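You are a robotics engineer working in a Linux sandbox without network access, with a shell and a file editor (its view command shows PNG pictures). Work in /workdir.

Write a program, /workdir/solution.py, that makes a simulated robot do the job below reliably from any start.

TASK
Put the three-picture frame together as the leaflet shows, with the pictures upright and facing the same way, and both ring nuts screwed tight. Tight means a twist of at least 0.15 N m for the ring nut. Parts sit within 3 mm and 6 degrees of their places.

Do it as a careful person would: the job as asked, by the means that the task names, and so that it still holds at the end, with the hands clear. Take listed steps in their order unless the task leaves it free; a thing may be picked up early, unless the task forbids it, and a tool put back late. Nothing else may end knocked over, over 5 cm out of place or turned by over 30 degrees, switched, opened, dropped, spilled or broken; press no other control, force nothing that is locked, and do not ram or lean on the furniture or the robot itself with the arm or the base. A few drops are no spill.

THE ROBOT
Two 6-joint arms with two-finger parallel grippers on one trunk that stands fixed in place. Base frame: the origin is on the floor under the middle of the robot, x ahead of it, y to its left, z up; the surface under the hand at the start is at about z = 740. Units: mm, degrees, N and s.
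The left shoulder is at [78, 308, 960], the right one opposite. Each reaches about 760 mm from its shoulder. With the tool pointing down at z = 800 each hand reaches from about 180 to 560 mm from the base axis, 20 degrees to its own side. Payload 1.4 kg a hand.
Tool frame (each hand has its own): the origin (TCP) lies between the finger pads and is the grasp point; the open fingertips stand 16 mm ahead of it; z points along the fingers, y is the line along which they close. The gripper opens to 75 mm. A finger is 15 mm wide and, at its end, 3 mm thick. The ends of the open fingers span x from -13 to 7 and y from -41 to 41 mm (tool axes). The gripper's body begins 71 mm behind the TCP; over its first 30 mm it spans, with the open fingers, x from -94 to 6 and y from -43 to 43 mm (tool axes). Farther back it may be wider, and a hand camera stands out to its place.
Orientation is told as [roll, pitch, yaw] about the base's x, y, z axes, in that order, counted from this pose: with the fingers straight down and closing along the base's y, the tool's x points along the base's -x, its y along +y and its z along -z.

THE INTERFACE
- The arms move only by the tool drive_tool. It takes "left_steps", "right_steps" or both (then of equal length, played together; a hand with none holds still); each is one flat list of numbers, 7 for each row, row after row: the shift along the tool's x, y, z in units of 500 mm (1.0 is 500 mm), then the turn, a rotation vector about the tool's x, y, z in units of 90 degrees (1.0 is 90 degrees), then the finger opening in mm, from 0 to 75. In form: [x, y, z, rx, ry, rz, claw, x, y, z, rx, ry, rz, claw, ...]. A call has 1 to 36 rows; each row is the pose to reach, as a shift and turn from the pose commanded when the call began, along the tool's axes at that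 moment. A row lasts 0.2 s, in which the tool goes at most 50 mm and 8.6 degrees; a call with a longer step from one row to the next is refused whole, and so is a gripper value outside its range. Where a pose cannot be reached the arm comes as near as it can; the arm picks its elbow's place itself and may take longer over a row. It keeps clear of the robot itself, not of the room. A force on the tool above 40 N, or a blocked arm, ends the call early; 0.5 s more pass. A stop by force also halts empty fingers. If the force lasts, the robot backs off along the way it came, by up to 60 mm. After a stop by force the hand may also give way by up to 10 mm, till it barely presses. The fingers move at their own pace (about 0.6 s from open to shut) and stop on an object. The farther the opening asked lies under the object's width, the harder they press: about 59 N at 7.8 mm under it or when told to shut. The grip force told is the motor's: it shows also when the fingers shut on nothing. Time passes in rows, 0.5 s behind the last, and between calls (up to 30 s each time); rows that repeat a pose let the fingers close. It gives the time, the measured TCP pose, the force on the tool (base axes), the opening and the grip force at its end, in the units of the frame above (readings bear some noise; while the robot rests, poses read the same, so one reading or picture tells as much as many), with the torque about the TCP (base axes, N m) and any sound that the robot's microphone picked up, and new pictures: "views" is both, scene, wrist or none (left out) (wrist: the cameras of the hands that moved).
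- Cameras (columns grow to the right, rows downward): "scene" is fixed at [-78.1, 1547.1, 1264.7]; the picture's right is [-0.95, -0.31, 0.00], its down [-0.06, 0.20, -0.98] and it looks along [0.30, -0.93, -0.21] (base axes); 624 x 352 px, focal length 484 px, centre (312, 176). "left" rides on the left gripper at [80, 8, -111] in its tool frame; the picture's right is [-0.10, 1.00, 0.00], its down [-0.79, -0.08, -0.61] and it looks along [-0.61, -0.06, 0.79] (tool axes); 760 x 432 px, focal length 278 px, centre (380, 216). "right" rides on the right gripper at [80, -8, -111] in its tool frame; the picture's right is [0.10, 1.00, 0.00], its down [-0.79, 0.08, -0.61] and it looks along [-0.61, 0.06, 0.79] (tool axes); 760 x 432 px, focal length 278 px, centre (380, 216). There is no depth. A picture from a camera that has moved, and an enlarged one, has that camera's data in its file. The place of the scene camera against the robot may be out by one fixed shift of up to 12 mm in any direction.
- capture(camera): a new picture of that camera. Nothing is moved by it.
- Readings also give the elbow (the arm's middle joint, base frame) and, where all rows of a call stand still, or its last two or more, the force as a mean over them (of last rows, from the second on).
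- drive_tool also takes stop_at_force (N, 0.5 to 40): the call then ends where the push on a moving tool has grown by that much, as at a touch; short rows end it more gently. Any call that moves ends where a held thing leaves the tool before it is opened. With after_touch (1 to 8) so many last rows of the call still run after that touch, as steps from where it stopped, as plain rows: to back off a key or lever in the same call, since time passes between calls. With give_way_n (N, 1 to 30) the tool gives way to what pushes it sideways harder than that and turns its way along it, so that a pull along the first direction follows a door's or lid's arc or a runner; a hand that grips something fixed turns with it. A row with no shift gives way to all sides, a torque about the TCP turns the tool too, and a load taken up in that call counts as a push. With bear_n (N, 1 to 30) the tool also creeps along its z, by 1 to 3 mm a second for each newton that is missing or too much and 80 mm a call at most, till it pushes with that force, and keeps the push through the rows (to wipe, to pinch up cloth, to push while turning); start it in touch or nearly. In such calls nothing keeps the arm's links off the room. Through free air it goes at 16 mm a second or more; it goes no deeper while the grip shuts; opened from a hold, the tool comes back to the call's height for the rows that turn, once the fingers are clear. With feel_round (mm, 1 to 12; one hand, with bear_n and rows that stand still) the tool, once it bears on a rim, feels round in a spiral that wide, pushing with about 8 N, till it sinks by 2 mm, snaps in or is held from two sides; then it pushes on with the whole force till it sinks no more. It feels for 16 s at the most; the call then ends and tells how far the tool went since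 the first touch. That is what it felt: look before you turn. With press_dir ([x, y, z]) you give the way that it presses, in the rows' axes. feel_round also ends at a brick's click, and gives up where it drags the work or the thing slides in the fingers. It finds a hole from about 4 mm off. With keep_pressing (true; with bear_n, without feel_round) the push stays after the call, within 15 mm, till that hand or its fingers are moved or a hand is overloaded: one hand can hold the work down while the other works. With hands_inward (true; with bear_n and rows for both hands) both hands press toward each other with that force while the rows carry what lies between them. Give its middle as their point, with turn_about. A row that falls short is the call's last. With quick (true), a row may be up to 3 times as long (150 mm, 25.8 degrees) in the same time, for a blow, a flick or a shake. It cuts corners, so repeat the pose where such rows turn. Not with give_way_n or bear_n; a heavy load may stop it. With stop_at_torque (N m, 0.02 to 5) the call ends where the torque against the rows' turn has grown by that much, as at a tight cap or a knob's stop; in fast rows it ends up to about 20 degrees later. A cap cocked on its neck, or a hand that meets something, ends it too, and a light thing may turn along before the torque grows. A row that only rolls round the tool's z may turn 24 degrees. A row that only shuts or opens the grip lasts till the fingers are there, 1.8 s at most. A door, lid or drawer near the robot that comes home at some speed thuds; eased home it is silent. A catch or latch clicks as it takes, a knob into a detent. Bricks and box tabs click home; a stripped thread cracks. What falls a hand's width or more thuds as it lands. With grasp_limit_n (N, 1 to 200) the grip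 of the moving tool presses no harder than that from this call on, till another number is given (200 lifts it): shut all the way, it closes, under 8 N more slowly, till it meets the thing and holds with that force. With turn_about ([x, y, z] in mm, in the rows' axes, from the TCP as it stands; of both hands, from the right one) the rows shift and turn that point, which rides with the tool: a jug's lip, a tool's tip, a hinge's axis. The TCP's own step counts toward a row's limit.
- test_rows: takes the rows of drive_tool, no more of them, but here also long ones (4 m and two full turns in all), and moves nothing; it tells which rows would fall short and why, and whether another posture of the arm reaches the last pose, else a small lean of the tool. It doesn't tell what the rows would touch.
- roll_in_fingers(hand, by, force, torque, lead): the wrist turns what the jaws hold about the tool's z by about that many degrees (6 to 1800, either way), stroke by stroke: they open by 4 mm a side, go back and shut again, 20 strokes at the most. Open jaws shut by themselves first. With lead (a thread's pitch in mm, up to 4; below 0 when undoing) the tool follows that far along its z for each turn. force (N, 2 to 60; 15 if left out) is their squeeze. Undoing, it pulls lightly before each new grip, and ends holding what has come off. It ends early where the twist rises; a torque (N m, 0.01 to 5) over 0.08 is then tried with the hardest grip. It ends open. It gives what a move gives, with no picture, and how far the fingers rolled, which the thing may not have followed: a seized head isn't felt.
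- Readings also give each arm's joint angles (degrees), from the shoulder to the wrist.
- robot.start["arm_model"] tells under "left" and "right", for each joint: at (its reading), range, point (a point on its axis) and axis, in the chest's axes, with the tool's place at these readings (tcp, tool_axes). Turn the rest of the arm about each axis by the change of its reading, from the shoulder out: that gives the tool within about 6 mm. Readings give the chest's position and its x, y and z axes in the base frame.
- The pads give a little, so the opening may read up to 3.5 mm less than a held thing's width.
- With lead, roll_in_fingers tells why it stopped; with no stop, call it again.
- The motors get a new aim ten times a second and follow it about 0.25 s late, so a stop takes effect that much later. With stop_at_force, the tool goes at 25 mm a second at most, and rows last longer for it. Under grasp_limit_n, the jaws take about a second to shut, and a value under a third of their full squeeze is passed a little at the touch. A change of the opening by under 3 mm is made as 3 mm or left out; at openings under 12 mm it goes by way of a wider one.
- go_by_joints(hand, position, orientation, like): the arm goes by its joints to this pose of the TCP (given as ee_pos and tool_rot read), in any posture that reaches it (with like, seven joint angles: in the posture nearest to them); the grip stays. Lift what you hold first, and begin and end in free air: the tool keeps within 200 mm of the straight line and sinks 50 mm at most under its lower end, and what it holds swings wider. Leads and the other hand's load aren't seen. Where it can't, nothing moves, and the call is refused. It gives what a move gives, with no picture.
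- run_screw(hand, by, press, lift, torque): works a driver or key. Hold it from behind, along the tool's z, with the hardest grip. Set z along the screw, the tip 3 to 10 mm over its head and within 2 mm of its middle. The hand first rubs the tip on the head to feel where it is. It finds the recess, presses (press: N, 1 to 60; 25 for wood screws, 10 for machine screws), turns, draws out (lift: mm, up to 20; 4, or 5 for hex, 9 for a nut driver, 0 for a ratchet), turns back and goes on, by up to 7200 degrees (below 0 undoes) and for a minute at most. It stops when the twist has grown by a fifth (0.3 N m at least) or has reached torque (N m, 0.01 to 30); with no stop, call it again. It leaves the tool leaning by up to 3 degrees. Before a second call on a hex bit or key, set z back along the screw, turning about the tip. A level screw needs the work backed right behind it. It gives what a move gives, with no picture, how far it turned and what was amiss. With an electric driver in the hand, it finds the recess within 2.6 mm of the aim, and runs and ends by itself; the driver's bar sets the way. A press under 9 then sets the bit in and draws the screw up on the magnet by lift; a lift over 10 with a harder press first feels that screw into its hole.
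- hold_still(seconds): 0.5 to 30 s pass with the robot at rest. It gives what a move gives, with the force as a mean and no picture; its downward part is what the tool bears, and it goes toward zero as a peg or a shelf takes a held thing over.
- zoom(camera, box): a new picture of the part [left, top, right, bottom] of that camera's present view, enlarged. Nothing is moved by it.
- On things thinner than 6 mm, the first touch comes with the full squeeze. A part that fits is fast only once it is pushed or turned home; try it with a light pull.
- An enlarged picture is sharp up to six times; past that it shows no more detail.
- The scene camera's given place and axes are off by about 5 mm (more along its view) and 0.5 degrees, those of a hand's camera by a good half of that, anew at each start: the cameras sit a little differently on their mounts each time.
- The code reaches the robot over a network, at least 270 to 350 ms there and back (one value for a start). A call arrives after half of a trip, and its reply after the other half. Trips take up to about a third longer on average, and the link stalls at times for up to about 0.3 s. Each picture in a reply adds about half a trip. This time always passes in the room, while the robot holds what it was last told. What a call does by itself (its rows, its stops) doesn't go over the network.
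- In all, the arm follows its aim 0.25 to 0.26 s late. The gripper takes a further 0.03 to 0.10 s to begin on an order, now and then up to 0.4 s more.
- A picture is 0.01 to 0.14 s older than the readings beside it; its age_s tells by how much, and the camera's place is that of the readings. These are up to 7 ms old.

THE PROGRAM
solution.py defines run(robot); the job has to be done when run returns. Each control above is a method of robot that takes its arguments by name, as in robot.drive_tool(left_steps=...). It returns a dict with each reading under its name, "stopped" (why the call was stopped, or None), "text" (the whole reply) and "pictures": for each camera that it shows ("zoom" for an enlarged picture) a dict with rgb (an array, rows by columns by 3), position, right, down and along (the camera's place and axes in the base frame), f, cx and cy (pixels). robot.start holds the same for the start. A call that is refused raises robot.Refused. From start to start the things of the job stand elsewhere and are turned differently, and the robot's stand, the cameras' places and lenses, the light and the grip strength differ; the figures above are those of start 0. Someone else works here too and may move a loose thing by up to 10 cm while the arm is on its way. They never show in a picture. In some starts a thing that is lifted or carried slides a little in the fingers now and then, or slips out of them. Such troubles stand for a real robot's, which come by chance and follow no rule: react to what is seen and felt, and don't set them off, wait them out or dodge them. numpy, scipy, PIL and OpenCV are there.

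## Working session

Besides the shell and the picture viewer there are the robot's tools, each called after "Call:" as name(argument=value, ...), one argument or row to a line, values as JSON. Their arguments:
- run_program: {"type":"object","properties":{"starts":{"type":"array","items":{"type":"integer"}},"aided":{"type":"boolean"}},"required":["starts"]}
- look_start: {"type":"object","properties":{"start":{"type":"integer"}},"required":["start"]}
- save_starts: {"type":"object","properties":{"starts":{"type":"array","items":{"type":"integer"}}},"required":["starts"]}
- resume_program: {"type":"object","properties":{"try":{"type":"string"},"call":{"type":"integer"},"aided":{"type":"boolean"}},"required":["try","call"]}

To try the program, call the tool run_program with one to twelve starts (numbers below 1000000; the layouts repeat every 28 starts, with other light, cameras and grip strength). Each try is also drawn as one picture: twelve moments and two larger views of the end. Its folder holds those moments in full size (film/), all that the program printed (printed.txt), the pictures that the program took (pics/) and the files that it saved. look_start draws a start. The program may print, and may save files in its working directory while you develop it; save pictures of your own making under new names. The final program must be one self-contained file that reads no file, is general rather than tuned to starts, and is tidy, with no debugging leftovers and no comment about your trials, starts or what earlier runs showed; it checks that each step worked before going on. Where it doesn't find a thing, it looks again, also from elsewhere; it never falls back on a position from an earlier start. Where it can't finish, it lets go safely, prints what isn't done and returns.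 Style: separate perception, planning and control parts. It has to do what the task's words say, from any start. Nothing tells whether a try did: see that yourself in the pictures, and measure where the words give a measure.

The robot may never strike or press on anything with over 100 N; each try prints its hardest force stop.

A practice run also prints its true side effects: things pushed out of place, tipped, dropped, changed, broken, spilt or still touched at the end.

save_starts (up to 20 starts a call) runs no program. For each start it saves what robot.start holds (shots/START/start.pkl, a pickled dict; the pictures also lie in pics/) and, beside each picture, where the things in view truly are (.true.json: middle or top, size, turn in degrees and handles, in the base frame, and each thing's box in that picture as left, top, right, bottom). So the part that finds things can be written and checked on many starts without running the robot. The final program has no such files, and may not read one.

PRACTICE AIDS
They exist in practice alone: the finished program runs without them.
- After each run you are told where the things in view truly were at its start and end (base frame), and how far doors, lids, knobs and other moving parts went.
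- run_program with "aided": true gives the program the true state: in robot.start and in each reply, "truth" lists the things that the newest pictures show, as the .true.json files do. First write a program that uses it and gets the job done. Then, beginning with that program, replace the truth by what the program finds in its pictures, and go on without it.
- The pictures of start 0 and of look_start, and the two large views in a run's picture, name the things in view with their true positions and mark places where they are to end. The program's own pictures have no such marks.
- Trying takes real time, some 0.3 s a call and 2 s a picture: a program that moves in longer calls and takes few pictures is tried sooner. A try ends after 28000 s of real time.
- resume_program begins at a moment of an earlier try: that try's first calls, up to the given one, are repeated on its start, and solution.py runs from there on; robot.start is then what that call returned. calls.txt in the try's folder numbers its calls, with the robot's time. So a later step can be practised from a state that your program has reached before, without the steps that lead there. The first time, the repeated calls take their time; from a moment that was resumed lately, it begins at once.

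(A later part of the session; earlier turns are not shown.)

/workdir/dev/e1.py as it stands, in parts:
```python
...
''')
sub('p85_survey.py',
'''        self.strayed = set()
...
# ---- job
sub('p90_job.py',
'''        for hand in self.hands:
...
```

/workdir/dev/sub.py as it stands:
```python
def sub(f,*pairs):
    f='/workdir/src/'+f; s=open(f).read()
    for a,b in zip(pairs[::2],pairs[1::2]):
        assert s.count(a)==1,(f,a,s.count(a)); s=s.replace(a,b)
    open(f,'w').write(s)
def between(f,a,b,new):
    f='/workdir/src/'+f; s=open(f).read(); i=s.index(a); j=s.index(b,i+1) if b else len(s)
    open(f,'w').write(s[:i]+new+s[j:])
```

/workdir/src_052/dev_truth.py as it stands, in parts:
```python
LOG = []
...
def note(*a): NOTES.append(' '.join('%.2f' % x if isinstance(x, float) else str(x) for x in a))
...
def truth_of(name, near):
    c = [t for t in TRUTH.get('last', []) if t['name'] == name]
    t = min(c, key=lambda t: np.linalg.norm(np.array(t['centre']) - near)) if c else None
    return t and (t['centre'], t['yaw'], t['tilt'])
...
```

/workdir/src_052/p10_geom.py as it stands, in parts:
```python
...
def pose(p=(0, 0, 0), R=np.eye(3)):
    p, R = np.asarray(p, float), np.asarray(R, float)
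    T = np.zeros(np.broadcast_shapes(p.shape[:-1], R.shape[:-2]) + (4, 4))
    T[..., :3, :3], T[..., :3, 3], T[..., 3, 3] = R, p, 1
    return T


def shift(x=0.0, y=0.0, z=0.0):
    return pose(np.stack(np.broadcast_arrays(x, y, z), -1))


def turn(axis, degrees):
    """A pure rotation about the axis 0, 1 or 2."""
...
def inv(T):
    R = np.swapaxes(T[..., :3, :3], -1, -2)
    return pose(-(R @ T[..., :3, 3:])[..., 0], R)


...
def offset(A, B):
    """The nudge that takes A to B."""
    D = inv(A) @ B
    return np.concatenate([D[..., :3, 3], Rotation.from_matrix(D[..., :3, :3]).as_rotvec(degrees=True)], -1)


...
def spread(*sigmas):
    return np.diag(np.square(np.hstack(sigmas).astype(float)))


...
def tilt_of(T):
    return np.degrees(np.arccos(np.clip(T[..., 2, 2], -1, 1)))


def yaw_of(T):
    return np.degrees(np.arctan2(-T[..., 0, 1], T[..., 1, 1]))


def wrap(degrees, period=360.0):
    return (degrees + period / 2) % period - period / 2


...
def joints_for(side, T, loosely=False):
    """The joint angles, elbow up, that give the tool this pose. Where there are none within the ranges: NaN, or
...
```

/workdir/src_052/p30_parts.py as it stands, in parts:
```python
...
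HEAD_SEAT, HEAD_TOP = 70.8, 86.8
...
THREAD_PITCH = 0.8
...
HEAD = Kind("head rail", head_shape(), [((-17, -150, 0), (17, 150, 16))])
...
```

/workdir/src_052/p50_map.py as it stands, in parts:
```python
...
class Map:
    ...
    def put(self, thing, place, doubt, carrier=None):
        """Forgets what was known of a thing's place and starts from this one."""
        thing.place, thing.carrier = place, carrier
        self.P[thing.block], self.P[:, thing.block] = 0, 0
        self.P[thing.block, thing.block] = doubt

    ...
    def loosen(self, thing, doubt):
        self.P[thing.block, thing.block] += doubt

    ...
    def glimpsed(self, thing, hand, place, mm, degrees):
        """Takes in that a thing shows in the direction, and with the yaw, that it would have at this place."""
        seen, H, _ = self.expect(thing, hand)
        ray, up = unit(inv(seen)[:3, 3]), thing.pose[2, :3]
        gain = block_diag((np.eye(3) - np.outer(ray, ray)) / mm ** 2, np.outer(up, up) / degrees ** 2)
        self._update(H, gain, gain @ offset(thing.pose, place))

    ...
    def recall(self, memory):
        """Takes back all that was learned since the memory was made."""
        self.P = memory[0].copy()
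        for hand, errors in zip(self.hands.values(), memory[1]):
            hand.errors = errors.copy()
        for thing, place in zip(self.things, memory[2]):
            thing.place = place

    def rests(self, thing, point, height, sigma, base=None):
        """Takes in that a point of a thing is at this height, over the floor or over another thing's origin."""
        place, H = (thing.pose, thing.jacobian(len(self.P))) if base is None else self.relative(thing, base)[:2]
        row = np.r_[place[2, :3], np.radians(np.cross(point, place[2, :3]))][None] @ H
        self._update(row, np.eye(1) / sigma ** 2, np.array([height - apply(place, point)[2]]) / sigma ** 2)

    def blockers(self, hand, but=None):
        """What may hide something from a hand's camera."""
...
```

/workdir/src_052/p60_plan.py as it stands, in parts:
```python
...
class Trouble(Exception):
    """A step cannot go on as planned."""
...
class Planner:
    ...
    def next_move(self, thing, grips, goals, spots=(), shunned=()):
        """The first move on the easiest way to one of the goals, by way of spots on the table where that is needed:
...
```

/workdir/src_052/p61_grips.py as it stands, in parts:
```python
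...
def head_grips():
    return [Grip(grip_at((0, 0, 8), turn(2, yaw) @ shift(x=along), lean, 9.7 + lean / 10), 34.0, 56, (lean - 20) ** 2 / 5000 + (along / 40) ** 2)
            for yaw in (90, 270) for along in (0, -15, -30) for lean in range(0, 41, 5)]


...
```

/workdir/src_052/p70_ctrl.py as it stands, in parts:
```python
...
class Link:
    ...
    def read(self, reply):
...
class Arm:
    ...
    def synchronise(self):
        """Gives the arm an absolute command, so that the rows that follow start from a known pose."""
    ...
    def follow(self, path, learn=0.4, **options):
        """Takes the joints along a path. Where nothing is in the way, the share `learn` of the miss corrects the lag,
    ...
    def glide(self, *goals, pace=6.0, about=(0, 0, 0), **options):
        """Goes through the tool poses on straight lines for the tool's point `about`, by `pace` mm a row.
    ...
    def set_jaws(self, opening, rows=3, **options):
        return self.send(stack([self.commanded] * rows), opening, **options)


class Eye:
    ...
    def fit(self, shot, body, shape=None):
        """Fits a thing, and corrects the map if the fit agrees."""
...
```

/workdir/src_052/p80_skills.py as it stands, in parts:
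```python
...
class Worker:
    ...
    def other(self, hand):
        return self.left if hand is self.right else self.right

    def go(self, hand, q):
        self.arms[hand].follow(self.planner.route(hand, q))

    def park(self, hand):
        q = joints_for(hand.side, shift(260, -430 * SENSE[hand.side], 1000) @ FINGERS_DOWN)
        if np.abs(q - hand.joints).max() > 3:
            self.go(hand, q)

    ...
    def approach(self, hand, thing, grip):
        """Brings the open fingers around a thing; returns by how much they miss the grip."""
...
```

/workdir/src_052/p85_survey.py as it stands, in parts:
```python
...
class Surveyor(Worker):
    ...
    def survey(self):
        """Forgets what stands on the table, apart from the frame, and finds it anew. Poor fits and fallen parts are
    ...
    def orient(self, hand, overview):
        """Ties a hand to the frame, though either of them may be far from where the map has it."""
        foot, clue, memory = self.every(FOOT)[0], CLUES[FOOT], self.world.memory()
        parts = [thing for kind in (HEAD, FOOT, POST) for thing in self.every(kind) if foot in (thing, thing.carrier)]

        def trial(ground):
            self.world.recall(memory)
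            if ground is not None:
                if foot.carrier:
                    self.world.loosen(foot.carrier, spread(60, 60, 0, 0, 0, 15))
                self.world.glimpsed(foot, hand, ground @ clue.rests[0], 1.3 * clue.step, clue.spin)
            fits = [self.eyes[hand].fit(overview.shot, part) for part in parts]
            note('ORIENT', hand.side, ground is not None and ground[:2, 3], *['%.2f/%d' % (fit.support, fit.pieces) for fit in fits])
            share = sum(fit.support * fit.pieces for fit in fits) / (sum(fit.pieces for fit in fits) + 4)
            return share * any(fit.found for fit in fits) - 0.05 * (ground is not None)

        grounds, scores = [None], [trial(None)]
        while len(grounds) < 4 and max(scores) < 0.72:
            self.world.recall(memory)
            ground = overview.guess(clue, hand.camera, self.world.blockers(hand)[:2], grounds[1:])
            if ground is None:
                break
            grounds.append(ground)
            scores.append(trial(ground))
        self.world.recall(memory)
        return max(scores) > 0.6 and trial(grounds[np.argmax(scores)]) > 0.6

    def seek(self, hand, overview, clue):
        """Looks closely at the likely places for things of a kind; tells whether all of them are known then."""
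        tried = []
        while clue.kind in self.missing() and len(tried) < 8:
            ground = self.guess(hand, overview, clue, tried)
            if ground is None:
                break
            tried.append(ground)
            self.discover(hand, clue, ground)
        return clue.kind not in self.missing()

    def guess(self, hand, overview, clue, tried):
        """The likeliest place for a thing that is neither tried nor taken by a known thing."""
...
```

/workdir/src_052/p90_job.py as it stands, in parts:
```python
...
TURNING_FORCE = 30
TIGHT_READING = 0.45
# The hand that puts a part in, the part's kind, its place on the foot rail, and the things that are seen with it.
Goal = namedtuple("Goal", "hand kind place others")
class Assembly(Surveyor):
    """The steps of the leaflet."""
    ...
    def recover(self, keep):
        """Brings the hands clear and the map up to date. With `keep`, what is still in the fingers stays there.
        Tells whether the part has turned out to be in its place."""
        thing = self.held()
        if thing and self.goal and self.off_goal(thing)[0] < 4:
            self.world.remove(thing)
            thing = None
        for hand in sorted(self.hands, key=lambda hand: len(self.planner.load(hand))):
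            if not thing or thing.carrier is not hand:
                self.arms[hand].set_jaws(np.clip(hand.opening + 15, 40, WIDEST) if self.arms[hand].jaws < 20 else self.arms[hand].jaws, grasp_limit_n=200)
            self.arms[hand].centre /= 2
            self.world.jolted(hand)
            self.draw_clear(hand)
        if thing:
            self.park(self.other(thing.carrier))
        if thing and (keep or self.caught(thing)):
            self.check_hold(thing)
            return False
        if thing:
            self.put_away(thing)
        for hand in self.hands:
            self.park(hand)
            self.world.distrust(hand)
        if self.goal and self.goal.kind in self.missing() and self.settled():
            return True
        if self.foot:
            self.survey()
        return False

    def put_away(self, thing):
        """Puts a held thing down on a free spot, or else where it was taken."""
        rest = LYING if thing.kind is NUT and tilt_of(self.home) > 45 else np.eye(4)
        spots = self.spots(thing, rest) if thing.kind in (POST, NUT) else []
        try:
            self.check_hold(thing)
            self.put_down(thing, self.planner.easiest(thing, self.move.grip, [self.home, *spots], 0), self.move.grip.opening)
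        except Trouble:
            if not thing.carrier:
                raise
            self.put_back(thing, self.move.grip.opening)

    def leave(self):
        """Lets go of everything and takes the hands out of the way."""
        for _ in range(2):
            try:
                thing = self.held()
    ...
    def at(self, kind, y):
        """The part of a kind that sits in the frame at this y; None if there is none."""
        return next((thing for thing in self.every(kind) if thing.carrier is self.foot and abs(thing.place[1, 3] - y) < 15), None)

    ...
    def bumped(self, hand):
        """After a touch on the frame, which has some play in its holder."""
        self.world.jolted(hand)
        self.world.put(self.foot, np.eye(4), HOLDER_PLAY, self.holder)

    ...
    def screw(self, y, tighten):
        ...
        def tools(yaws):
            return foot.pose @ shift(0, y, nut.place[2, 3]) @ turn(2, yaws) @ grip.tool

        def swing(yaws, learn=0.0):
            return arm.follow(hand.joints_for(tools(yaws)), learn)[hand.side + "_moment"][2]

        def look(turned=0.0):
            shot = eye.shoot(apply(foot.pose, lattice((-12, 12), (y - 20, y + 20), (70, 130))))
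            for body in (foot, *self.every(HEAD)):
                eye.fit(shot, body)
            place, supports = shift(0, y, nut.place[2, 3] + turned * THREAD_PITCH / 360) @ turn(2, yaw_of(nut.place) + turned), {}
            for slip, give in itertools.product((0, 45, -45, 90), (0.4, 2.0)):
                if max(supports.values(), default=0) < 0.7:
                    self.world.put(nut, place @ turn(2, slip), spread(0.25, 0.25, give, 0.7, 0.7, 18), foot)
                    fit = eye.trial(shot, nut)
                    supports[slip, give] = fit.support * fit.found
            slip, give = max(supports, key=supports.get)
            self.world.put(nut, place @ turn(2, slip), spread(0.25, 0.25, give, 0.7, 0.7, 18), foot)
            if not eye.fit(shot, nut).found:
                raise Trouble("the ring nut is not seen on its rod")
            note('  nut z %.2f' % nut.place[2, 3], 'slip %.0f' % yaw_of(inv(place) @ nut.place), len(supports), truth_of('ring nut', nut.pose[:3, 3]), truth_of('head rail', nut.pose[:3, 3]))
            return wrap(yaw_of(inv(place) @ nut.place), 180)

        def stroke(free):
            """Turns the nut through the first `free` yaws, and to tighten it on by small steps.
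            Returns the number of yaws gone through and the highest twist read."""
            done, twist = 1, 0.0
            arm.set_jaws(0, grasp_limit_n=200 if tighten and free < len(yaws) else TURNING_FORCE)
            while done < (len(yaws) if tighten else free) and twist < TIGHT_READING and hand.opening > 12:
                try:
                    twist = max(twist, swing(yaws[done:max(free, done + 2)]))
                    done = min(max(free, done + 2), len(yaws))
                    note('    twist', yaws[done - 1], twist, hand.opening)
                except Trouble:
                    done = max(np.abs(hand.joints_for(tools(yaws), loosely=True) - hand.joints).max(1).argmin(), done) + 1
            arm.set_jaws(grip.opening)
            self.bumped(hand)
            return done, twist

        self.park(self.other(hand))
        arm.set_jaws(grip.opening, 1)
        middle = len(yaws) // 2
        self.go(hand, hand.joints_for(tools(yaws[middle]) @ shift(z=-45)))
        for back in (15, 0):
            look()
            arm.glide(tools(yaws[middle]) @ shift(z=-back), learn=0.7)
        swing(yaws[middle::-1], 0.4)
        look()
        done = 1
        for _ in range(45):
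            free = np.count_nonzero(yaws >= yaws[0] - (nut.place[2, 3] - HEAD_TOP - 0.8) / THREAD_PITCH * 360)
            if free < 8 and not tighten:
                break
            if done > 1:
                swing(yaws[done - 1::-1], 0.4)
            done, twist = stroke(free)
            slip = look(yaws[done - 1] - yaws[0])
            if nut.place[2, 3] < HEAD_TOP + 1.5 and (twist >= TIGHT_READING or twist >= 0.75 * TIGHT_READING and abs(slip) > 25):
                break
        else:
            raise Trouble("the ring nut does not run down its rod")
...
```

```bash
cd /workdir && cat src/p50_map.py src/p60_plan.py; grep -h '^swing' runs/0{46,47,48,50,52}_*/notes.txt | awk '{print $3-$4}' | sort -n | uniq -c
```

```text
# ======================================================================================================================
# Perception: one Kalman filter over the errors of both arms and the poses of all things
# ======================================================================================================================

class Hand:
    """Where a tool truly is: its arm's readings, put right by what has been learned of that arm.

    The errors are a nudge of each joint's seat, the joints' sag under the arm's weight, their backlash, a nudge of
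    the tool that holds only near the present posture, and a nudge of the camera on its mount.
    """
    SEATS, SAG, BACKLASH, DRIFT, MOUNT = slice(0, 36), slice(36, 42), slice(42, 48), slice(48, 54), slice(54, 60)
    USUAL_TORQUES = np.array([0, 9, 5.5, 0.4, 0, 0])
    DRIFT_DOUBT = spread([0.8] * 3, [0.2] * 3)
    DOUBT = block_diag(spread(9, 3, 4, 0.6, 0.6, 0.8), spread(0.5, 0.4, 0.5, 0.3, 1.0, 0.2), spread(0.5, 0.4, 1.0, 0.2, 0.8, 0.25),
                       spread(0.5, 0.4, 2.4, 0.1, 2.0, 0.1), spread(1.3, 0.4, 0.5, 1.4, 0.25, 0.1), spread(1.3, 1.8, 4.0, 0.25, 0.1, 1.7),
                       spread(0.01, 0.04, 0.4, 0.4, 0.5, 0.01), spread(0.04, 0.03, 0.03, 0.02, 0.04, 0.03),
                       DRIFT_DOUBT, spread([2.6] * 3, [0.25] * 3))

    def __init__(self, side):
        self.side, self.block = side, None
        self.errors = np.zeros(len(self.DOUBT))
        self.errors[self.BACKLASH] = 0.13, 0.03, 0.0, 0.0, 0.06, 0.03
        self.reading, self.play, self.opening = None, np.zeros(6), WIDEST

    @property
    def joints(self):
        return self.reading + self.errors[self.BACKLASH] * self.play

    def links(self, q):
        sag = self.errors[self.SAG] * (weight_torques(self.side, q) - self.USUAL_TORQUES)
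        return links(self.side, q + sag, pose(JOINT_PLACES) @ nudge(self.errors[self.SEATS].reshape(6, 6)))

    def tool_at(self, q):
        return self.links(q)[..., 6, :, :] @ nudge(self.errors[self.DRIFT])

    def joints_for(self, T, loosely=False):
        """The joint angles that truly put the tool at T; NaN where it cannot be reached, unless `loosely`."""
        q = joints_for(self.side, T, loosely=True)
        for last in (False, False, True):
            q = joints_for(self.side, tool_at(self.side, q) @ inv(self.tool_at(q)) @ T, loosely or not last)
        return q

    @property
    def pose(self):
        return self.tool_at(self.joints)

    @property
    def mount(self):
        return camera_mount(self.side) @ nudge(self.errors[self.MOUNT])

    @property
    def camera(self):
        return self.pose @ self.mount

    def jacobian(self, size):
        poses, J = self.links(self.joints), joint_jacobian(self.side, self.joints)
        seats = [adjoint(inv(poses[6]) @ joint @ inv(rotation)) for joint, rotation in zip(poses, joint_turns(self.side, self.joints))]
        load = weight_torques(self.side, self.joints) - self.USUAL_TORQUES
        H = np.zeros((6, size))
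        H[:, self.block] = np.hstack(seats + [J * load, J * self.play, np.eye(6), np.zeros((6, 6))])
        return H

    def camera_jacobian(self, size):
        H = adjoint(inv(self.mount)) @ self.jacobian(size)
        H[:, self.block][:, self.MOUNT] = np.eye(6)
        return H

    def correct(self, step):
        self.errors += step


class Thing:
    """A thing of some kind, at a place on its carrier: a hand, another thing, or None for the table."""

    def __init__(self, kind, place, carrier=None):
        self.kind, self.place, self.carrier, self.block = kind, place, carrier, None

    @property
    def pose(self):
        return self.place if self.carrier is None else self.carrier.pose @ self.place

    def jacobian(self, size):
        H = np.zeros((6, size)) if self.carrier is None else adjoint(inv(self.place)) @ self.carrier.jacobian(size)
        H[:, self.block] = np.eye(6)
        return H

    def correct(self, step):
        self.place = self.place @ nudge(step)


class Map:
    """The two hands, the things, and the joint covariance of all that is unknown about them."""

    def __init__(self):
        self.P, self.things = np.zeros((0, 0)), []
        self.hands = {side: Hand(side) for side in SENSE}
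        for hand in self.hands.values():
            self._enter(hand, Hand.DOUBT)

    def _enter(self, body, doubt):
        body.block = slice(len(self.P), len(self.P) + len(doubt))
        self.P = block_diag(self.P, doubt)

    def add(self, kind, place, doubt, carrier=None):
        thing = Thing(kind, place, carrier)
        self._enter(thing, doubt)
        self.things.append(thing)
        return thing

    def remove(self, thing):
        """Takes a thing off the map, with all that rides on it."""
        for rider in [rider for rider in self.things if rider.carrier is thing]:
            self.remove(rider)
        self.things.remove(thing)
        self.P = np.delete(np.delete(self.P, thing.block, 0), thing.block, 1)
        for other in self.things:
            if other.block.start > thing.block.start:
                other.block = slice(other.block.start - 6, other.block.stop - 6)

    def put(self, thing, place, doubt, carrier=None):
        """Forgets what was known of a thing's place and starts from this one."""
        thing.place, thing.carrier = place, carrier
        self.P[thing.block], self.P[:, thing.block] = 0, 0
        self.P[thing.block, thing.block] = doubt

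    def hand_over(self, thing, carrier):
        """Lets a thing ride on another carrier from now on, where it is."""
        place, H = (thing.pose, thing.jacobian(len(self.P))) if carrier is None else self.relative(thing, carrier)[:2]
        self.P[thing.block] = H @ self.P
        self.P[:, thing.block] = self.P @ H.T
        thing.place, thing.carrier = place, carrier

    def loosen(self, thing, doubt):
        self.P[thing.block, thing.block] += doubt

    def moved(self, hand, degrees):
        """The error that was local to a hand's posture fades as the arm leaves that posture."""
        keep = np.exp(-degrees / 30)
        drift = slice(hand.block.start + Hand.DRIFT.start, hand.block.start + Hand.DRIFT.stop)
        hand.errors[Hand.DRIFT] *= keep
        self.P[drift] *= keep
        self.P[:, drift] *= keep
        self.P[drift, drift] += (1 - keep ** 2) * Hand.DRIFT_DOUBT

    def jolted(self, hand):
        """A hand that bears on something lies a little elsewhere than its joints tell."""
        self.P[hand.block, hand.block][Hand.DRIFT, Hand.DRIFT] += Hand.DRIFT_DOUBT

    def distrust(self, hand):
        """Leaves room to unlearn what false fits may have taught about an arm."""
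        self.P[hand.block, hand.block][Hand.SEATS, Hand.SEATS] += 0.03 * Hand.DOUBT[Hand.SEATS, Hand.SEATS]

    def _correct(self, step):
        for body in [*self.hands.values(), *self.things]:
            body.correct(step[body.block])

    def _update(self, H, gain, pull):
        """A Kalman step in information form: `pull` is the measurement times its information `gain`.
        Returns the matrix that turned the pull into the correction."""
        lever = self.P @ H.T @ np.linalg.inv(np.eye(len(H)) + gain @ H @ self.P @ H.T)
        self.P = self.P - lever @ gain @ H @ self.P
        self.P = (self.P + self.P.T) / 2
        self._correct(lever @ pull)
        return lever

    def relative(self, body, base):
        """A body's pose on another body, the rows that tie its nudge to the state, and its covariance."""
        place = inv(base.pose) @ body.pose
        H = body.jacobian(len(self.P)) - adjoint(inv(place)) @ base.jacobian(len(self.P))
        return place, H, H @ self.P @ H.T

    def expect(self, body, hand):
        """The same for a body's pose in a hand's camera."""
        seen = inv(hand.camera) @ body.pose
        H = body.jacobian(len(self.P)) - adjoint(inv(seen)) @ hand.camera_jacobian(len(self.P))
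        return seen, H, H @ self.P @ H.T + 1e-6 * np.eye(6)

    def saw(self, body, hand, fit, error):
        """Takes in a fit that was made with the present expectation as its prior, and whose shape has this error.

        From afar the size of a thing tells little of its distance. Like pictures err alike, so a fit counts for
        little where the map knows better already. A second step makes up for the curvature of a large correction.
        """
        seen, H, doubt = self.expect(body, hand)
        ray = inv(seen)[:3, 3]
        if np.linalg.norm(ray) > 280:
            error = error + np.pad(np.outer(unit(ray), unit(ray)), (0, 3)) * (2.5 * (np.linalg.norm(ray) - 280) / body.kind.size) ** 2
        temper = np.linalg.inv(10 * np.eye(6) + fit.information @ error)
        news = np.linalg.matrix_power(temper @ fit.information @ doubt, 2)
        temper = (np.eye(6) - np.linalg.inv(np.eye(6) + news)) @ temper
        gain, pull = temper @ fit.information, temper @ (fit.information + np.linalg.inv(doubt)) @ offset(seen, fit.seen)
        lever = self._update(H, gain, pull)
        self._correct(lever @ gain @ offset(inv(hand.camera) @ body.pose, seen @ nudge(H @ lever @ pull)))

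    def glimpsed(self, thing, hand, place, mm, degrees):
        """Takes in that a thing shows in the direction, and with the yaw, that it would have at this place."""
        seen, H, _ = self.expect(thing, hand)
        ray, up = unit(inv(seen)[:3, 3]), thing.pose[2, :3]
        gain = block_diag((np.eye(3) - np.outer(ray, ray)) / mm ** 2, np.outer(up, up) / degrees ** 2)
        self._update(H, gain, gain @ offset(thing.pose, place))

    def memory(self):
        return self.P.copy(), [hand.errors.copy() for hand in self.hands.values()], [thing.place for thing in self.things]

    def recall(self, memory):
        """Takes back all that was learned since the memory was made."""
        self.P = memory[0].copy()
        for hand, errors in zip(self.hands.values(), memory[1]):
            hand.errors = errors.copy()
        for thing, place in zip(self.things, memory[2]):
            thing.place = place

    def rests(self, thing, point, height, sigma, base=None):
        """Takes in that a point of a thing is at this height, over the floor or over another thing's origin."""
        place, H = (thing.pose, thing.jacobian(len(self.P))) if base is None else self.relative(thing, base)[:2]
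        row = np.r_[place[2, :3], np.radians(np.cross(point, place[2, :3]))][None] @ H
        self._update(row, np.eye(1) / sigma ** 2, np.array([height - apply(place, point)[2]]) / sigma ** 2)

    def blockers(self, hand, but=None):
        """What may hide something from a hand's camera."""
        back = inv(hand.camera)
        found = [(back @ other.pose, gripper_boxes(other.opening), 0.7 if other is hand else 4.0)
                 for other in self.hands.values() if other is not but]
        return found + [(back @ thing.pose, thing.kind.screen, 0.5) for thing in self.things if thing is not but]


# ======================================================================================================================
# Planning: clearance, routes and viewpoints
# ======================================================================================================================

class Trouble(Exception):
    """A step cannot go on as planned."""


# The tool's pose on a thing, the thing's width there, the opening to come with, and how awkward the grip is. Only a
# `final` grip can bring the thing to its goal. The fingers go `sink` mm lower than told, and may touch the kinds `brush`.
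Grip = namedtuple("Grip", "tool width opening cost sink final brush", defaults=[0.0, True, ()])
Move = namedtuple("Move", "cost hand grip place final")

TRUNK = np.array([((-300, -440, 0), (160, 440, 880)), ((-300, -380, 0), (115, 380, 1100))], float)
# By the number of the link: boxes that enclose an arm, and balls that stand for its forearm and its wrist's motors.
ARM_BOXES = {1: np.array([((-45, -45, -45), (45, 45, 309))], float), 2: np.array([((-45, -45, -45), (290, 45, 105))], float),
             3: np.array([((-40, -38, -112), (108, 38, -36))], float),
             6: np.array([((-94, -62, -260), (110, 62, -50)), ((-60, -50, -50), (8, 50, 16))], float)}
ARM_BALLS = {2: np.array([(x, 0, 55, 45) for x in (60, 130, 190, 245)], float), 3: np.array([(73, 0, -74, 46)], float)}


def box_distance(points, boxes):
    """How far points lie outside the nearest box; below zero inside one."""
    flat = np.ascontiguousarray(points.reshape(-1, 3).T)[:, None]
    beyond = np.maximum(boxes[:, 0].T[..., None] - flat, flat - boxes[:, 1].T[..., None])
    return (np.linalg.norm(np.maximum(beyond, 0), axis=0) + np.minimum(beyond.max(0), 0)).min(0).reshape(points.shape[:-1])


def strain(q):
    """How near a posture is to a straight elbow or to the end of a joint's range; infinite where there is none."""
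    room = np.minimum(q - JOINT_RANGES[0], JOINT_RANGES[1] - q) / (15, 15, 45, 15, 15, 12)
    return np.nan_to_num(np.square(np.maximum(1 - room, 0)).sum(-1), nan=np.inf)


def stance(thing):
    """The pose that grips are counted from. A lying nut may have rolled about its axis, but the fingers stay level."""
    T = thing.pose
    return T @ turn(2, np.degrees(np.arctan2(-T[2, 1], -T[2, 0]))) if thing.kind is NUT and tilt_of(T) > 45 else T


def joint_path(side, corners, length=32.0, degrees=6.0):
    """Joint angles, row by row, along straight joint-space legs; the tool starts and stops softly."""
    fine = np.concatenate([np.linspace(a, b, 40)[bool(k):] for k, (a, b) in enumerate(zip(corners, corners[1:]))])
    steps = offset(tool_at(side, fine[:-1]), tool_at(side, fine[1:]))
    rows = np.r_[0, np.cumsum(np.maximum(np.linalg.norm(steps[:, :3], axis=1) / length, np.linalg.norm(steps[:, 3:], axis=1) / degrees))]
    pace = np.ones(int(rows[-1]) + 3)
    pace[[0, -1]], pace[[1, -2]] = 0.3, 0.7
    marks = np.cumsum(pace) / pace.sum() * rows[-1]
    return np.stack([np.interp(marks, rows, column) for column in fine.T], 1)


class Planner:
    """Finds poses and routes that are within reach and clear of everything on the map."""
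    DETOUR = 0.45

    def __init__(self, world):
        self.world = world

    def clearance(self, T, balls, but=()):
        """For each pose, the gap between balls that ride on it and the table and the things. What a hand holds
        is about to move, and counts as larger."""
        points = np.ascontiguousarray(apply(T, balls[:, :3]).reshape(-1, 3).T)
        gap, radii = points[2] - TABLE + FLOOR_GIVE, np.resize(balls[:, 3], points.shape[1])
        for thing in self.world.things:
            if thing not in but:
                back, kind = inv(thing.pose), thing.kind
                local = back[:3, :3] @ points + back[:3, 3:]
                near = (np.abs(local - kind.middle[:, None]) - kind.half[:, None]).max(0) < radii + 65
                if near.any():
                    gap[near] = np.minimum(gap[near], box_distance(local[:, near].T, kind.bounds) - 25 * isinstance(thing.carrier, Hand))
        return (gap - radii).reshape(*T.shape[:-2], -1).min(-1)

    def arm_clearance(self, hand, q, but=()):
        poses = hand.links(q)
        return np.min([self.clearance(poses[..., k, :, :], balls, but) for k, balls in ARM_BALLS.items()], 0)

    def load(self, hand):
        return [thing for thing in self.world.things if thing.carrier is hand]

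    def bulk(self, hand):
        """The balls of a hand and of what it carries."""
        loads = [np.c_[apply(thing.place, thing.kind.balls[:, :3]), thing.kind.balls[:, 3]] for thing in self.load(hand)]
        return np.concatenate([gripper_balls(hand.opening)] + loads)

    def room(self, hand, q):
        """For each posture, the gap between the things and an arm with what it carries."""
        return np.minimum(self.clearance(hand.tool_at(q), self.bulk(hand), self.load(hand)), self.arm_clearance(hand, q, self.load(hand)))

    def elbow_room(self, hand, q):
        """The same for the gap to the rest of the robot."""
        poses, balls = hand.links(q), {6: self.bulk(hand)[::3], **ARM_BALLS}
        points = np.concatenate([apply(poses[:, k], some[:, :3]) for k, some in balls.items()], 1)
        other = next(other for other in self.world.hands.values() if other is not hand)
        theirs = other.links(other.joints)
        gaps = [box_distance(apply(inv(theirs[k]), points), boxes) for k, boxes in ARM_BOXES.items()] + [box_distance(points, TRUNK)]
        gaps[-1][:, len(balls[6]):] = np.inf
        return (np.min(gaps, 0) - np.concatenate(list(balls.values()))[:, 3]).min(1)

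    def raised(self, hand, q, height):
        """Postures that take the tool straight up, and draw it in toward the shoulder where it has to be."""
        T = tool_at(hand.side, q)
        inward = unit((shoulder(hand.side) - T[:3, 3]) * (1, 1, 0))
        for drawn in (0, 0.3, 0.6, 1.0):
            way = joints_for(hand.side, pose(np.outer(np.linspace(0, height, 1 + height // 25), drawn * inward + EZ)) @ T)
            if np.isfinite(way).all():
                return [q, *way[1:]]
        return [q]

    def route(self, hand, goal):
        """Joint angles that lead to the posture `goal`, over the things if the straight way is not clear."""
        if not np.isfinite(goal).all():
            raise Trouble(f"the {hand.side} arm cannot reach")
        start, options = hand.joints, []
        ends = np.minimum(self.room(hand, np.array([start, goal])), 20)
        apart = min(self.elbow_room(hand, start[None])[0] - 2, 15)
        for first, last in sorted(itertools.product((0, 50, 100, 150), repeat=2), key=sum):
            corners = self.raised(hand, start, first) + self.raised(hand, goal, last)[::-1]
            probe = joint_path(hand.side, corners, 8.0, 3.0)
            poses = hand.tool_at(probe)
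            aside = [np.linalg.norm(poses[:, :2, 3] - poses[k, :2, 3], axis=1) + np.abs(probe - probe[k])[:, 4:].max(1) for k in (0, -1)]
            wanted = np.minimum(np.minimum(ends[0] + 0.3 * aside[0], ends[1] + 0.3 * aside[1]) - 2, 20) - 20 * (aside[0] < 5)
            short = max((wanted - self.room(hand, probe)).max(), (apart - self.elbow_room(hand, probe[::3])).max())
            if short <= 0:
                return joint_path(hand.side, corners)
            options.append((short, corners))
        short, corners = min(options, key=lambda option: option[0])
        note('ROUTE short', short)
        if short > 10:
            raise Trouble(f"the {hand.side} arm has no clear way")
        return joint_path(hand.side, corners)

    def viewpoint(self, hand, points, distance, wanted, room=25.0, unlike=None):
        """A posture in which the camera sees some points past the fingers, looking along `wanted` if it can, and
        well away from the direction `unlike`."""
        points = np.reshape(points, (-1, 3))
        middle, ray = points.mean(0), unit(np.array([-0.36, 0, 1]))
        azimuth = np.degrees(np.arctan2(*(middle - shoulder(hand.side))[1::-1]))
        swing, lean, roll, far = lattice(range(-90, 91, 30), range(-10, 71, 10), range(-90, 91, 30), (1.0, 1.25, 1.6)).T
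        R = turn(2, azimuth + swing) @ turn(1, -lean) @ turn(2, roll) @ FINGERS_DOWN
        poses = pose(middle) @ R @ pose(-hand.mount[:3, 3] - np.outer(distance * far, ray))
        q, seen = hand.joints_for(poses), apply(inv(poses @ hand.mount), points)
        lost = hidden(seen.reshape(-1, 3), [(inv(hand.mount), gripper_boxes(hand.opening), 2.0)]).reshape(len(poses), -1)
        lost |= (np.abs(seen[..., :2]) > seen[..., 2:] * (1.3, 0.73)).any(-1)
        cost = 0.5 * strain(q) + np.abs(q - hand.joints).max(1) / 150 + 2 * (far - 1) + 4 * lost.mean(1)
        sights = R[:, :3, :3] @ ray
        cost += 3 * (1 - (sights @ unit(np.atleast_2d(wanted)).T).max(1))
        if unlike is not None:
            cost += 30 * np.maximum(sights @ unit(unlike) - 0.9, 0)
        screens = [(hand.camera @ place, boxes, grow) for place, boxes, grow in self.world.blockers(hand, hand)]
        order = np.argsort(cost)[:np.isfinite(cost).sum()]
        for some in (order[k:k + 60] for k in range(0, len(order), 60)):
            for k in some[(self.room(hand, q[some]) > room) & (self.elbow_room(hand, q[some]) > 40)]:
                back = inv(poses[k] @ hand.mount)
                sight = apply(back, [middle])
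                if not hidden(sight - 30 * unit(sight), [(back @ T, boxes, grow) for T, boxes, grow in screens])[0]:
                    return q[k]
        raise Trouble(f"the {hand.side} camera cannot be brought there")

    def effort(self, hand, places, grips, but=(), gap=3.0):
        """How awkward each grip is on a thing at these places (the first is where it is taken or let go), with the
        hand's way in and way up; infinite where it is impossible."""
        tools = stack([places])[None] @ stack([grip.tool for grip in grips])[:, None]
        ways = np.concatenate([tools[:, :1] @ shift(z=-45), tools, shift(z=25) @ tools[:, -1:]], 1)
        q = hand.joints_for(ways)
        strains = strain(q)
        cost = strains.mean(1) + 3 * strains[:, 1:-1].max(1)
        sorts = [(grip.opening, grip.width, grip.brush) for grip in grips]
        for sort in {sort for sort, value in zip(sorts, cost) if np.isfinite(value)}:
            some = np.isfinite(cost) & [other == sort for other in sorts]
            wide, narrow = gripper_balls(sort[0]), gripper_balls(sort[1] + 6)
            ignored = [*but, *(thing for thing in self.world.things if thing.kind in sort[2])]
            room = np.c_[self.clearance(ways[some, :2], wide, ignored), self.clearance(ways[some, 1:], narrow, ignored),
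                         self.arm_clearance(hand, q[some], but) - 8,
                         (box_distance(apply(ways[some], wide[:, :3]), TRUNK) - wide[:, 3]).min(-1) - 12].min(1)
            cost[some] += np.where(room < gap, np.inf, 0.2 * np.exp((gap - np.maximum(room, gap)) / 5))
        return cost

    def next_move(self, thing, grips, goals, spots=(), shunned=()):
        """The first move on the easiest way to one of the goals, by way of spots on the table where that is needed:
        the cost of the whole way, the hand, the grip, and where to put the thing. Tool poses near the shunned
        ones have failed before."""
        hands = list(self.world.hands.values())
        own = [thing] + [rider for rider in self.world.things if rider.carrier is thing]

        def efforts(places, but):
            return np.array([[self.effort(hand, place, grips, but) for hand in hands] for place in places])

        def prices(place):
            tools = place @ stack([grip.tool for grip in grips])
            return np.array([grip.cost for grip in grips]) + sum(0.5 * np.exp(-np.square(offset(tool, tools) / 20).sum(1)) for tool in shunned)

        here = efforts([stance(thing)], [thing])[0] + prices(stance(thing))
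        keep = [k for k, grip in enumerate(grips) if grip.final or k in np.argsort(here.min(0))[:12]]
        grips, here = [grips[k] for k in keep], here[:, keep]
        barred = np.array([0 if grip.final else np.inf for grip in grips])
        places, there, rest = list(goals), efforts(goals, own) + barred, np.zeros(len(goals))
        if (here + there).min() > self.DETOUR and len(spots):
            places, there = places + list(spots), np.concatenate([there, efforts(spots, own)])
            rest = np.r_[rest, np.full(len(spots), np.inf)]
            retake = there[len(goals):] + np.array([prices(spot) for spot in spots])[:, None] + barred + self.DETOUR
            for _ in range(3):
                rest[len(goals):] = (retake + (there + rest[:, None, None]).min(0)).min((1, 2))
        total = here + there + rest[:, None, None]
        place, hand, grip = np.unravel_index(total.argmin(), total.shape)
        return Move(total.min(), hands[hand], grips[grip], stack([places[place]])[0], place < len(goals))

    def best_drag(self, nut, grips, length=55.0):
        """The hand, the hook and the level way that leave a lying nut, trailing by its ring, easiest to grip."""
        hands, hooks, options = list(self.world.hands.values()), ring_hooks(), []
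        rest = pose(apply(LYING, RING) * (-1, -1, 0)) @ LYING
        ground, outline = stance(nut) @ inv(rest), ring_of(ring_of(circle(12, 16), 4), 0)
        for heading in range(0, 360, 30):
            way = length * turn(2, heading)[:3, 0]
            path = pose(np.outer(np.linspace(0, 1, 20), way))
            trailing = pose(ground[:3, 3] + 0.9 * way) @ turn(2, heading) @ rest
            after = min((self.effort(hand, trailing, grips, [nut]) + [grip.cost for grip in grips]).min() for hand in hands)
            rubbing = np.mean(self.clearance(path @ ground, outline, [nut]) < 0)
            for hand in hands:
                costs = self.effort(hand, path[::6] @ stance(nut), hooks, [nut], 1.0) + [hook.cost for hook in hooks]
                options.append((costs.min() + min(after, 3) + 5 * rubbing, hand, hooks[costs.argmin()], way))
                note('   drag', heading, hand.side, costs.min(), after, rubbing, 180 - tilt_of(nut.pose @ hooks[costs.argmin()].tool))
        cost, hand, hook, way = min(options, key=lambda option: option[0])
        if not np.isfinite(cost):
            raise Trouble("the ring nut is out of reach")
        return hand, hook, way

    def easiest(self, thing, grip, places, costs):
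        """The easiest of some places, which have their own costs, for a thing as it has come to lie in the fingers."""
        grip = grip._replace(tool=inv(thing.place))
        efforts = [self.effort(thing.carrier, place, [grip], [thing], 1.0)[0] for place in places]
        return stack([places[np.argmin(np.minimum(efforts, 3) + costs)]])[0]


      2 100
      2 105
      1 110
      2 115
      2 130
      2 135
      7 140
      5 145
      3 150
      2 155
      2 160
      1 170
    119 180
```

```bash
cd /workdir && cat src/dev_resume.py src/dev_lost.py blob.sh mk.sh dev/sub.py; cat src/dev_truth.py | head -80; grep -n 'def wrap' -A4 src/p10_geom.py
```

```text
def step_done(job, name):
    note('DONE c%d' % CALLS[0], 't%d' % LOG[-1]['t'], name); checkpoint(job, 'c%d' % CALLS[0]); NOTES.pop(); dump()
def run(robot):
    try:
        job = restore(robot, BLOB); job.link.read(robot.start); job.__dict__.setdefault('fallen', FALLEN)
        for name, step in job.steps()[FIRST:LAST]:
            if not job.attempt(step): print('not done', name); break
            step_done(job, name)
        job.leave()
    except Exception: traceback.print_exc(); note('CRASH', traceback.format_exc()[-300:])
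    finally: dump()
_carry = Worker.carry
DROPS = [shift(370, 90, 800) @ turn(1, -15) @ turn(0, 10), None, shift(380, 60, 800) @ turn(1, -15), None]
def carry_drop(self, thing, place):
    where = DROPS.pop(0) if DROPS and thing.kind is POST and place[2, 3] > 790 else None
    if where is not None:
        facing = turn(2, yaw_of(place))
        _carry(self, thing, where @ facing); arm = self.arms[thing.carrier]; arm.set_jaws(60, 6); arm.set_jaws(0)
        raise Trouble('test drop')
    _carry(self, thing, place)
Worker.carry = carry_drop
#!/bin/bash
python3 -c "
import base64,zlib,sys
print('BLOB = %r' % base64.b64encode(zlib.compress(open('$1','rb').read(),9)).decode())" > src/dev_blob.py
#!/bin/bash
# ./mk.sh            -> the final single file (logging lines stripped)
# ./mk.sh dev files  -> development build
python3 - "$@" <<'P'
import sys, glob, re
parts = [open(f).read().strip('\n') for f in sorted(glob.glob('/workdir/src/p[0-9]*.py'))]
text = '\n\n\n'.join(parts) + '\n'
if len(sys.argv) > 1:
    text += ''.join(open(f).read() for f in ['/workdir/src/dev_base.py'] + sys.argv[1:])
else:
    text = ''.join(l for l in text.splitlines(True) if not re.match(r'\s*(note\(|note_discovery\(|report\(|step_done\(|SCORE\[)', l))
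open('/workdir/solution.py', 'w').write(text)
P
cd /workdir && python3 -c "import solution"
def sub(f,*pairs):
    f='/workdir/src/'+f; s=open(f).read()
    for a,b in zip(pairs[::2],pairs[1::2]):
        assert s.count(a)==1,(f,a,s.count(a)); s=s.replace(a,b)
    open(f,'w').write(s)
def between(f,a,b,new):
    f='/workdir/src/'+f; s=open(f).read(); i=s.index(a); j=s.index(b,i+1) if b else len(s)
    open(f,'w').write(s[:i]+new+s[j:])
LOG = []
_send = Arm.send
def send_logged(self, poses, jaws=None, **options):
    r = _send(self, poses, jaws, **options); s = self.side
    LOG.append(dict(call=CALLS[0], side=s, cmd=self.commanded.copy(), q=self.hand.reading.copy(), F=r[s + '_force'], M=r[s + '_moment'], w=r[s + '_grip_width'], g=r[s + '_gripper_force'], t=r['time']))
    return r
Arm.send = send_logged
_dump = dump
def dump():
    _dump(); pickle.dump(LOG, open('log.pkl', 'wb'))
np.set_printoptions(formatter={'float_kind': lambda x: '%.2f' % x})
def note(*a): NOTES.append(' '.join('%.2f' % x if isinstance(x, float) else str(x) for x in a))
def truth_survey(w):
    seen = {}
    for h in w.hands: w.park(h); w.calibrate(h)
    for h in w.hands:
        for x, y in ((450, 260), (520, 60)):
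            w.go(h, w.planner.viewpoint(h, np.array([x, -SENSE[h.side] * y, 750.]), 400, room=150)); w.eyes[h].shoot()
            for t in TRUTH['last']: seen[t['name'], tuple(t['centre'])] = t
        w.park(h)
    W = w.world; w.posts, w.nuts, w.cards, w.trays = [], [], {}, []
    for (n, c), t in seen.items():
        if n == 'foot rail': w.foot = W.add(FOOT, shift(c[0], c[1], RAIL_TOP), spread(2, 2, .3, .1, .1, .5))
        flat = spread(2, 2, .3, .3, .3, 3)
        if n == 'grooved post': w.posts.append(W.add(POST, true_pose(t, POST), flat)); W.add(COLLAR, np.eye(4), 1e-4 * np.eye(6), w.posts[-1])
        if n.endswith('picture'): w.cards[n.split()[1]] = o = W.add(CARD, true_pose(t, CARD), flat); W.add(STAND, np.eye(4), 1e-4 * np.eye(6), o)
        if n == 'head rail': w.head = W.add(HEAD, true_pose(t, HEAD) @ turn(2, 0), flat)
        if n == 'ring nut': w.nuts.append(W.add(NUT, true_pose(t, NUT, -1) @ turn(2, 180), spread([2] * 3, [4] * 3)))
        if n.endswith('tray'): w.trays.append(W.add(TRAY, shift(c[0], c[1], TABLE) @ turn(2, t['yaw'] + 90), np.eye(6)))
        if n == 'frame post tray':
            for y in (-40, 50): W.add(PEG, shift(70, y, 5), np.eye(6), w.trays[-1])
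        if n == 'picture frame leaflet': W.add(Kind('leaflet', None, [((-70, -215, 0), (70, 215, 270))]), shift(c[0], c[1], TABLE) @ turn(2, t['yaw'] + 90), np.eye(6))
def truth_of(name, near):
    c = [t for t in TRUTH.get('last', []) if t['name'] == name]
    t = min(c, key=lambda t: np.linalg.norm(np.array(t['centre']) - near)) if c else None
    return t and (t['centre'], t['yaw'], t['tilt'])
import copy
class _P(pickle.Pickler):
    def persistent_id(self, o):
        if isinstance(o, Kind): return ('kind', o.name, o.bounds)
        if o is ROBOT[0]: return ('robot',)
        if isinstance(o, type) and globals().get(o.__name__) is o: return ('class', o.__name__)
class _U(pickle.Unpickler):
    def persistent_load(self, p):
        if p[0] == 'robot': return ROBOT[0]
        if p[0] == 'class': return globals()[p[1]]
        return next((k for k in globals().values() if isinstance(k, Kind) and k.name == p[1]), None) or Kind(p[1], None, p[2])
ROBOT = [None]
def checkpoint(w, name):
    ROBOT[0] = w.link.robot; note('CHECKPOINT', name, 'call', CALLS[0])
    with open(name + '.pkl', 'wb') as f: _P(f).dump((w, CALLS[0]))
def restore(robot, blob):
    import io, base64, zlib
    ROBOT[0] = robot; w, CALLS[0] = _U(io.BytesIO(zlib.decompress(base64.b64decode(blob)))).load(); return w
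SCORE = [0]
NAMES = {'foot rail': 'foot rail', 'leaflet': 'leaflet', 'tray': 'tray', 'head rail': 'head rail', 'post': 'grooved post', 'picture': ' picture', 'ring nut': 'ring nut'}
def note_discovery(hand, kind, shot, ground, fit, fits, seen, blockers):
    shot.jpg = cv2.imencode('.jpg', shot.rgb[..., ::-1], [1, 97, cv2.IMWRITE_JPEG_SAMPLING_FACTOR, cv2.IMWRITE_JPEG_SAMPLING_FACTOR_444])[1]
    VIEWS.append(dict(jpg=shot.jpg, f=shot.f, cx=shot.centre[0] + .5, cy=shot.centre[1] + .5, name=kind.name, side=hand.side, expected=inv(hand.camera) @ ground @ CLUES[kind].rests[0], doubt=np.eye(6), blockers=blockers,
                      seen=fit.seen, support=fit.support, found=True, opening=hand.opening, camera=hand.camera, reading=hand.reading.copy(), call=CALLS[0], ground=ground))
    tr = [t for t in TRUTH.get('last', []) if t['name'].endswith(NAMES[kind.name])]
    t = min(tr, key=lambda t: np.hypot(*(ground[:2, 3] - t['centre'][:2]))) if tr else None
    note('D v%d' % (len(VIEWS) - 1), hand.side[0], kind.name, 'score %.2f' % SCORE[0], '' if fit.found else 'LOST', 'sup', np.sort([f.support for f in fits])[::-1][:3], fit.pieces, 'at %d,%d' % tuple(ground[:2, 3]),
         'tilt %.0f' % tilt_of(seen), 'dz %.0f' % (seen[2, 3] - ground[2, 3]), 'true %.0f' % np.hypot(*(ground[:2, 3] - t['centre'][:2])) if t else '')
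ALL = {}
_call2 = Link.call
def call_truth(self, control, **k):
    r = _call2(self, control, **k)
    for t in r.get('truth') or []: ALL[t['name'], tuple(t['centre'])] = t
    return r
Link.call = call_truth
def report(w):
    for th in w.world.things:
        if th.kind.name in NAMES:
            c = apply(th.pose, th.kind.middle); tr = [t for t in ALL.values() if t['name'].endswith(NAMES[th.kind.name])]
            t = min(tr, key=lambda t: np.hypot(*(c[:2] - t['centre'][:2]))) if tr else None
            if t: note('R', th.kind.name, c - t['centre'], 'yaw %.0f' % wrap(yaw_of(th.pose) - t['yaw'] - 90, 180), 'tilt %.0f/%d' % (tilt_of(th.pose), t['tilt']), t['name'][:14] if th.kind is CARD else '', '%.0f' % th.hue if th.kind is CARD else '')
            else: note('R', th.kind.name, c, yaw_of(th.pose))
    note('R missing', [k.name for k in w.missing()])
92:def wrap(degrees, period=360.0):
93-    return (degrees + period / 2) % period - period / 2
94-
95-
96-def lattice(*axes):
```

```bash
cd /workdir && python3 - <<'E'
import sys; sys.path.insert(0,'dev')
from sub import *
sub('p90_job.py', "TIGHT_READING = 0.45\n", "# The joints' friction makes up as much as 0.15 N m of the twist that is read.\nTIGHT_READING, FIRM_READING = 0.35, 0.45\n")
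between('p90_job.py', "        def swing(yaws, learn=0.0):", "        def look(turned=0.0):", '''        def swing(start, end, learn=0.0):
            way = np.linspace(start, end, int(abs(end - start) / 5) + 1)
            return arm.follow(hand.joints_for(tools(way)), learn)[hand.side + "_moment"][2]

''')
between('p90_job.py', "            note('  nut z %.2f'", None, '''            note('  nut z %.2f' % nut.place[2, 3], 'slip %.0f' % yaw_of(inv(place) @ nut.place), len(supports), truth_of('ring nut', nut.pose[:3, 3]), truth_of('head rail', nut.pose[:3, 3]))

        def stroke(yaw, free):
            """Turns the nut by its `free` degrees and, to tighten it, on by small steps till it is firm or the grip
            gives. Returns the yaw reached and the highest twist read."""
            end, twists = yaws[-1] if tighten else max(yaw - free, yaws[-1]), [0.0]
            arm.set_jaws(0, grasp_limit_n=200 if tighten and yaw - free > end else TURNING_FORCE)
            while yaw > end and hand.opening > 12 and twists[-1] < FIRM_READING:
                aim = max(yaw - max(free, 10), end)
                try:
                    twists.append(swing(yaw - 5, aim))
                    note('    twist', aim, twists[-1], hand.opening)
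                except Trouble:
                    aim = min(yaws[np.abs(hand.joints_for(tools(yaws), loosely=True) - hand.joints).max(1).argmin()], yaw - 5)
                yaw, free = aim, free - (yaw - aim)
                if max(twists) >= max(TIGHT_READING, twists[-1] + 0.08):
                    break
            arm.set_jaws(grip.opening)
            self.bumped(hand)
            return yaw, max(twists)

        self.park(self.other(hand))
        arm.set_jaws(grip.opening, 1)
        middle, yaw = yaws[len(yaws) // 2], yaws[0]
        self.go(hand, hand.joints_for(tools(middle) @ shift(z=-45)))
        for back in (15, 0):
            look()
            arm.glide(tools(middle) @ shift(z=-back), learn=0.7)
        swing(middle, yaw, 0.4)
        look()
        for _ in range(45):
            start, free = yaws[0], 5 * np.floor((nut.place[2, 3] - HEAD_TOP - 0.8) / THREAD_PITCH * 72)
            if free < 35 and not tighten:
                break
            if tighten and free < start - yaws[-1]:     # the fingers would slip off the ring's edges, so they go past them
                start = yaws[np.argmax(np.abs(wrap(yaw_of(nut.place) + 75 - yaws[:-4], 180)) < 40)]
            if start != yaw:
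                swing(yaw, start, 0.4)
            yaw, twist = stroke(start, free)
            look(yaw - start)
            if nut.place[2, 3] < HEAD_TOP + 1.5 and twist >= TIGHT_READING:
                break
        else:
            raise Trouble("the ring nut does not run down its rod")
        swing(yaw, middle)
        arm.glide(tools(middle) @ shift(z=-45), pace=10, learn=0)
        arm.set_jaws(grip.opening, 1, grasp_limit_n=200)
''')
# leaning frame
between('p85_survey.py', "        def trial(ground):", "    def seek(", '''        def trial(ground, lean):
            self.world.recall(memory)
            if lean:
                tipped = shift(z=0.3 * abs(lean) - 20) @ turn(1, lean) @ shift(z=20)
                self.world.put(foot, tipped, spread(1.5, 0.5, 1, 0.3, 2.5, 0.3), foot.carrier)
            if ground is not None:
                if foot.carrier:
                    self.world.loosen(foot.carrier, spread(60, 60, 0, 0, 0, 15))
                self.world.glimpsed(foot, hand, ground @ clue.rests[0], 1.3 * clue.step, clue.spin)
            fits = [self.eyes[hand].fit(overview.shot, part) for part in parts]
            note('ORIENT', hand.side, ground is not None and ground[:2, 3], lean, *['%.2f/%d' % (fit.support, fit.pieces) for fit in fits], 'tilt %.1f' % tilt_of(foot.place))
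            share = sum(fit.support * fit.pieces for fit in fits) / (sum(fit.pieces for fit in fits) + 4)
            return share * any(fit.found for fit in fits) - 0.05 * (ground is not None or lean != 0)

        guesses = [(None, lean) for lean in ((0, -5, 5, -10, 10) if parts[0].kind is HEAD else (0,))]
        grounds, scores = [], [trial(*guess) for guess in guesses]
        while len(grounds) < 3 and max(scores) < 0.72:
            self.world.recall(memory)
            ground = overview.guess(clue, hand.camera, self.world.blockers(hand)[:2], grounds)
            if ground is None:
                break
            grounds.append(ground)
            guesses.append((ground, 0))
            scores.append(trial(ground, 0))
        self.world.recall(memory)
        return max(scores) > 0.6 and trial(*guesses[np.argmax(scores)]) > 0.6

''')
sub('p85_survey.py', '''"""Ties a hand to the frame, though either of them may be far from where the map has it."""''',
 '''"""Ties a hand to the frame, though either of them may be far from where the map has it, and though the frame
        may have tipped in its holder."""''')
sub('p90_job.py', '''        if self.foot:
            self.survey()
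        return False
''', '''        if self.foot:
            self.survey()
        if self.foot and tilt_of(self.foot.place) > 3:
            self.stand_up()
        return False

    def stand_up(self):
        """Takes a frame that has tipped by its head rail, and seats it in its holder again."""
        head = self.at(HEAD, 0)
        upright = self.holder.pose @ head.place
        move = self.planner.next_move(head, head_grips(), [upright], (), self.shunned)
        self.approach(move.hand, head, move.grip)
        arm, tool = self.arms[move.hand], inv(head.pose) @ move.hand.pose
        arm.set_jaws(0, 2)
        arm.glide(*(shift(z=np.array([1.0, -3])) @ upright @ tool), pace=3, learn=0)
        note('stood up', offset(upright @ tool, move.hand.pose), LOG[-1]['F'], truth_of('head rail', upright[:3, 3]))
        arm.set_jaws(move.grip.opening)
        arm.glide(move.hand.pose @ shift(z=-40), pace=10, learn=0)
        self.bumped(move.hand)
''')
E
cat > src/dev_tilt.py <<'E'
_steps = Assembly.steps
def steps_t(self):
    s = _steps(self); first = [True]; step = s[FIRST][1]
    def f():
        if first and first.pop():
            for a in self.arms.values(): a.jaws = a.hand.opening; a.synchronise()
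            raise Trouble('test')
        step()
    s[FIRST] = (s[FIRST][0], f); return s
Assembly.steps = steps_t
E
./blob.sh runs/052_start128/c709.pkl; echo 'FIRST, LAST = 12, 14' >> src/dev_blob.py; ./mk.sh src/dev_truth.py src/dev_blob.py src/dev_tilt.py src/dev_resume.py
```

```text
(no output)
```

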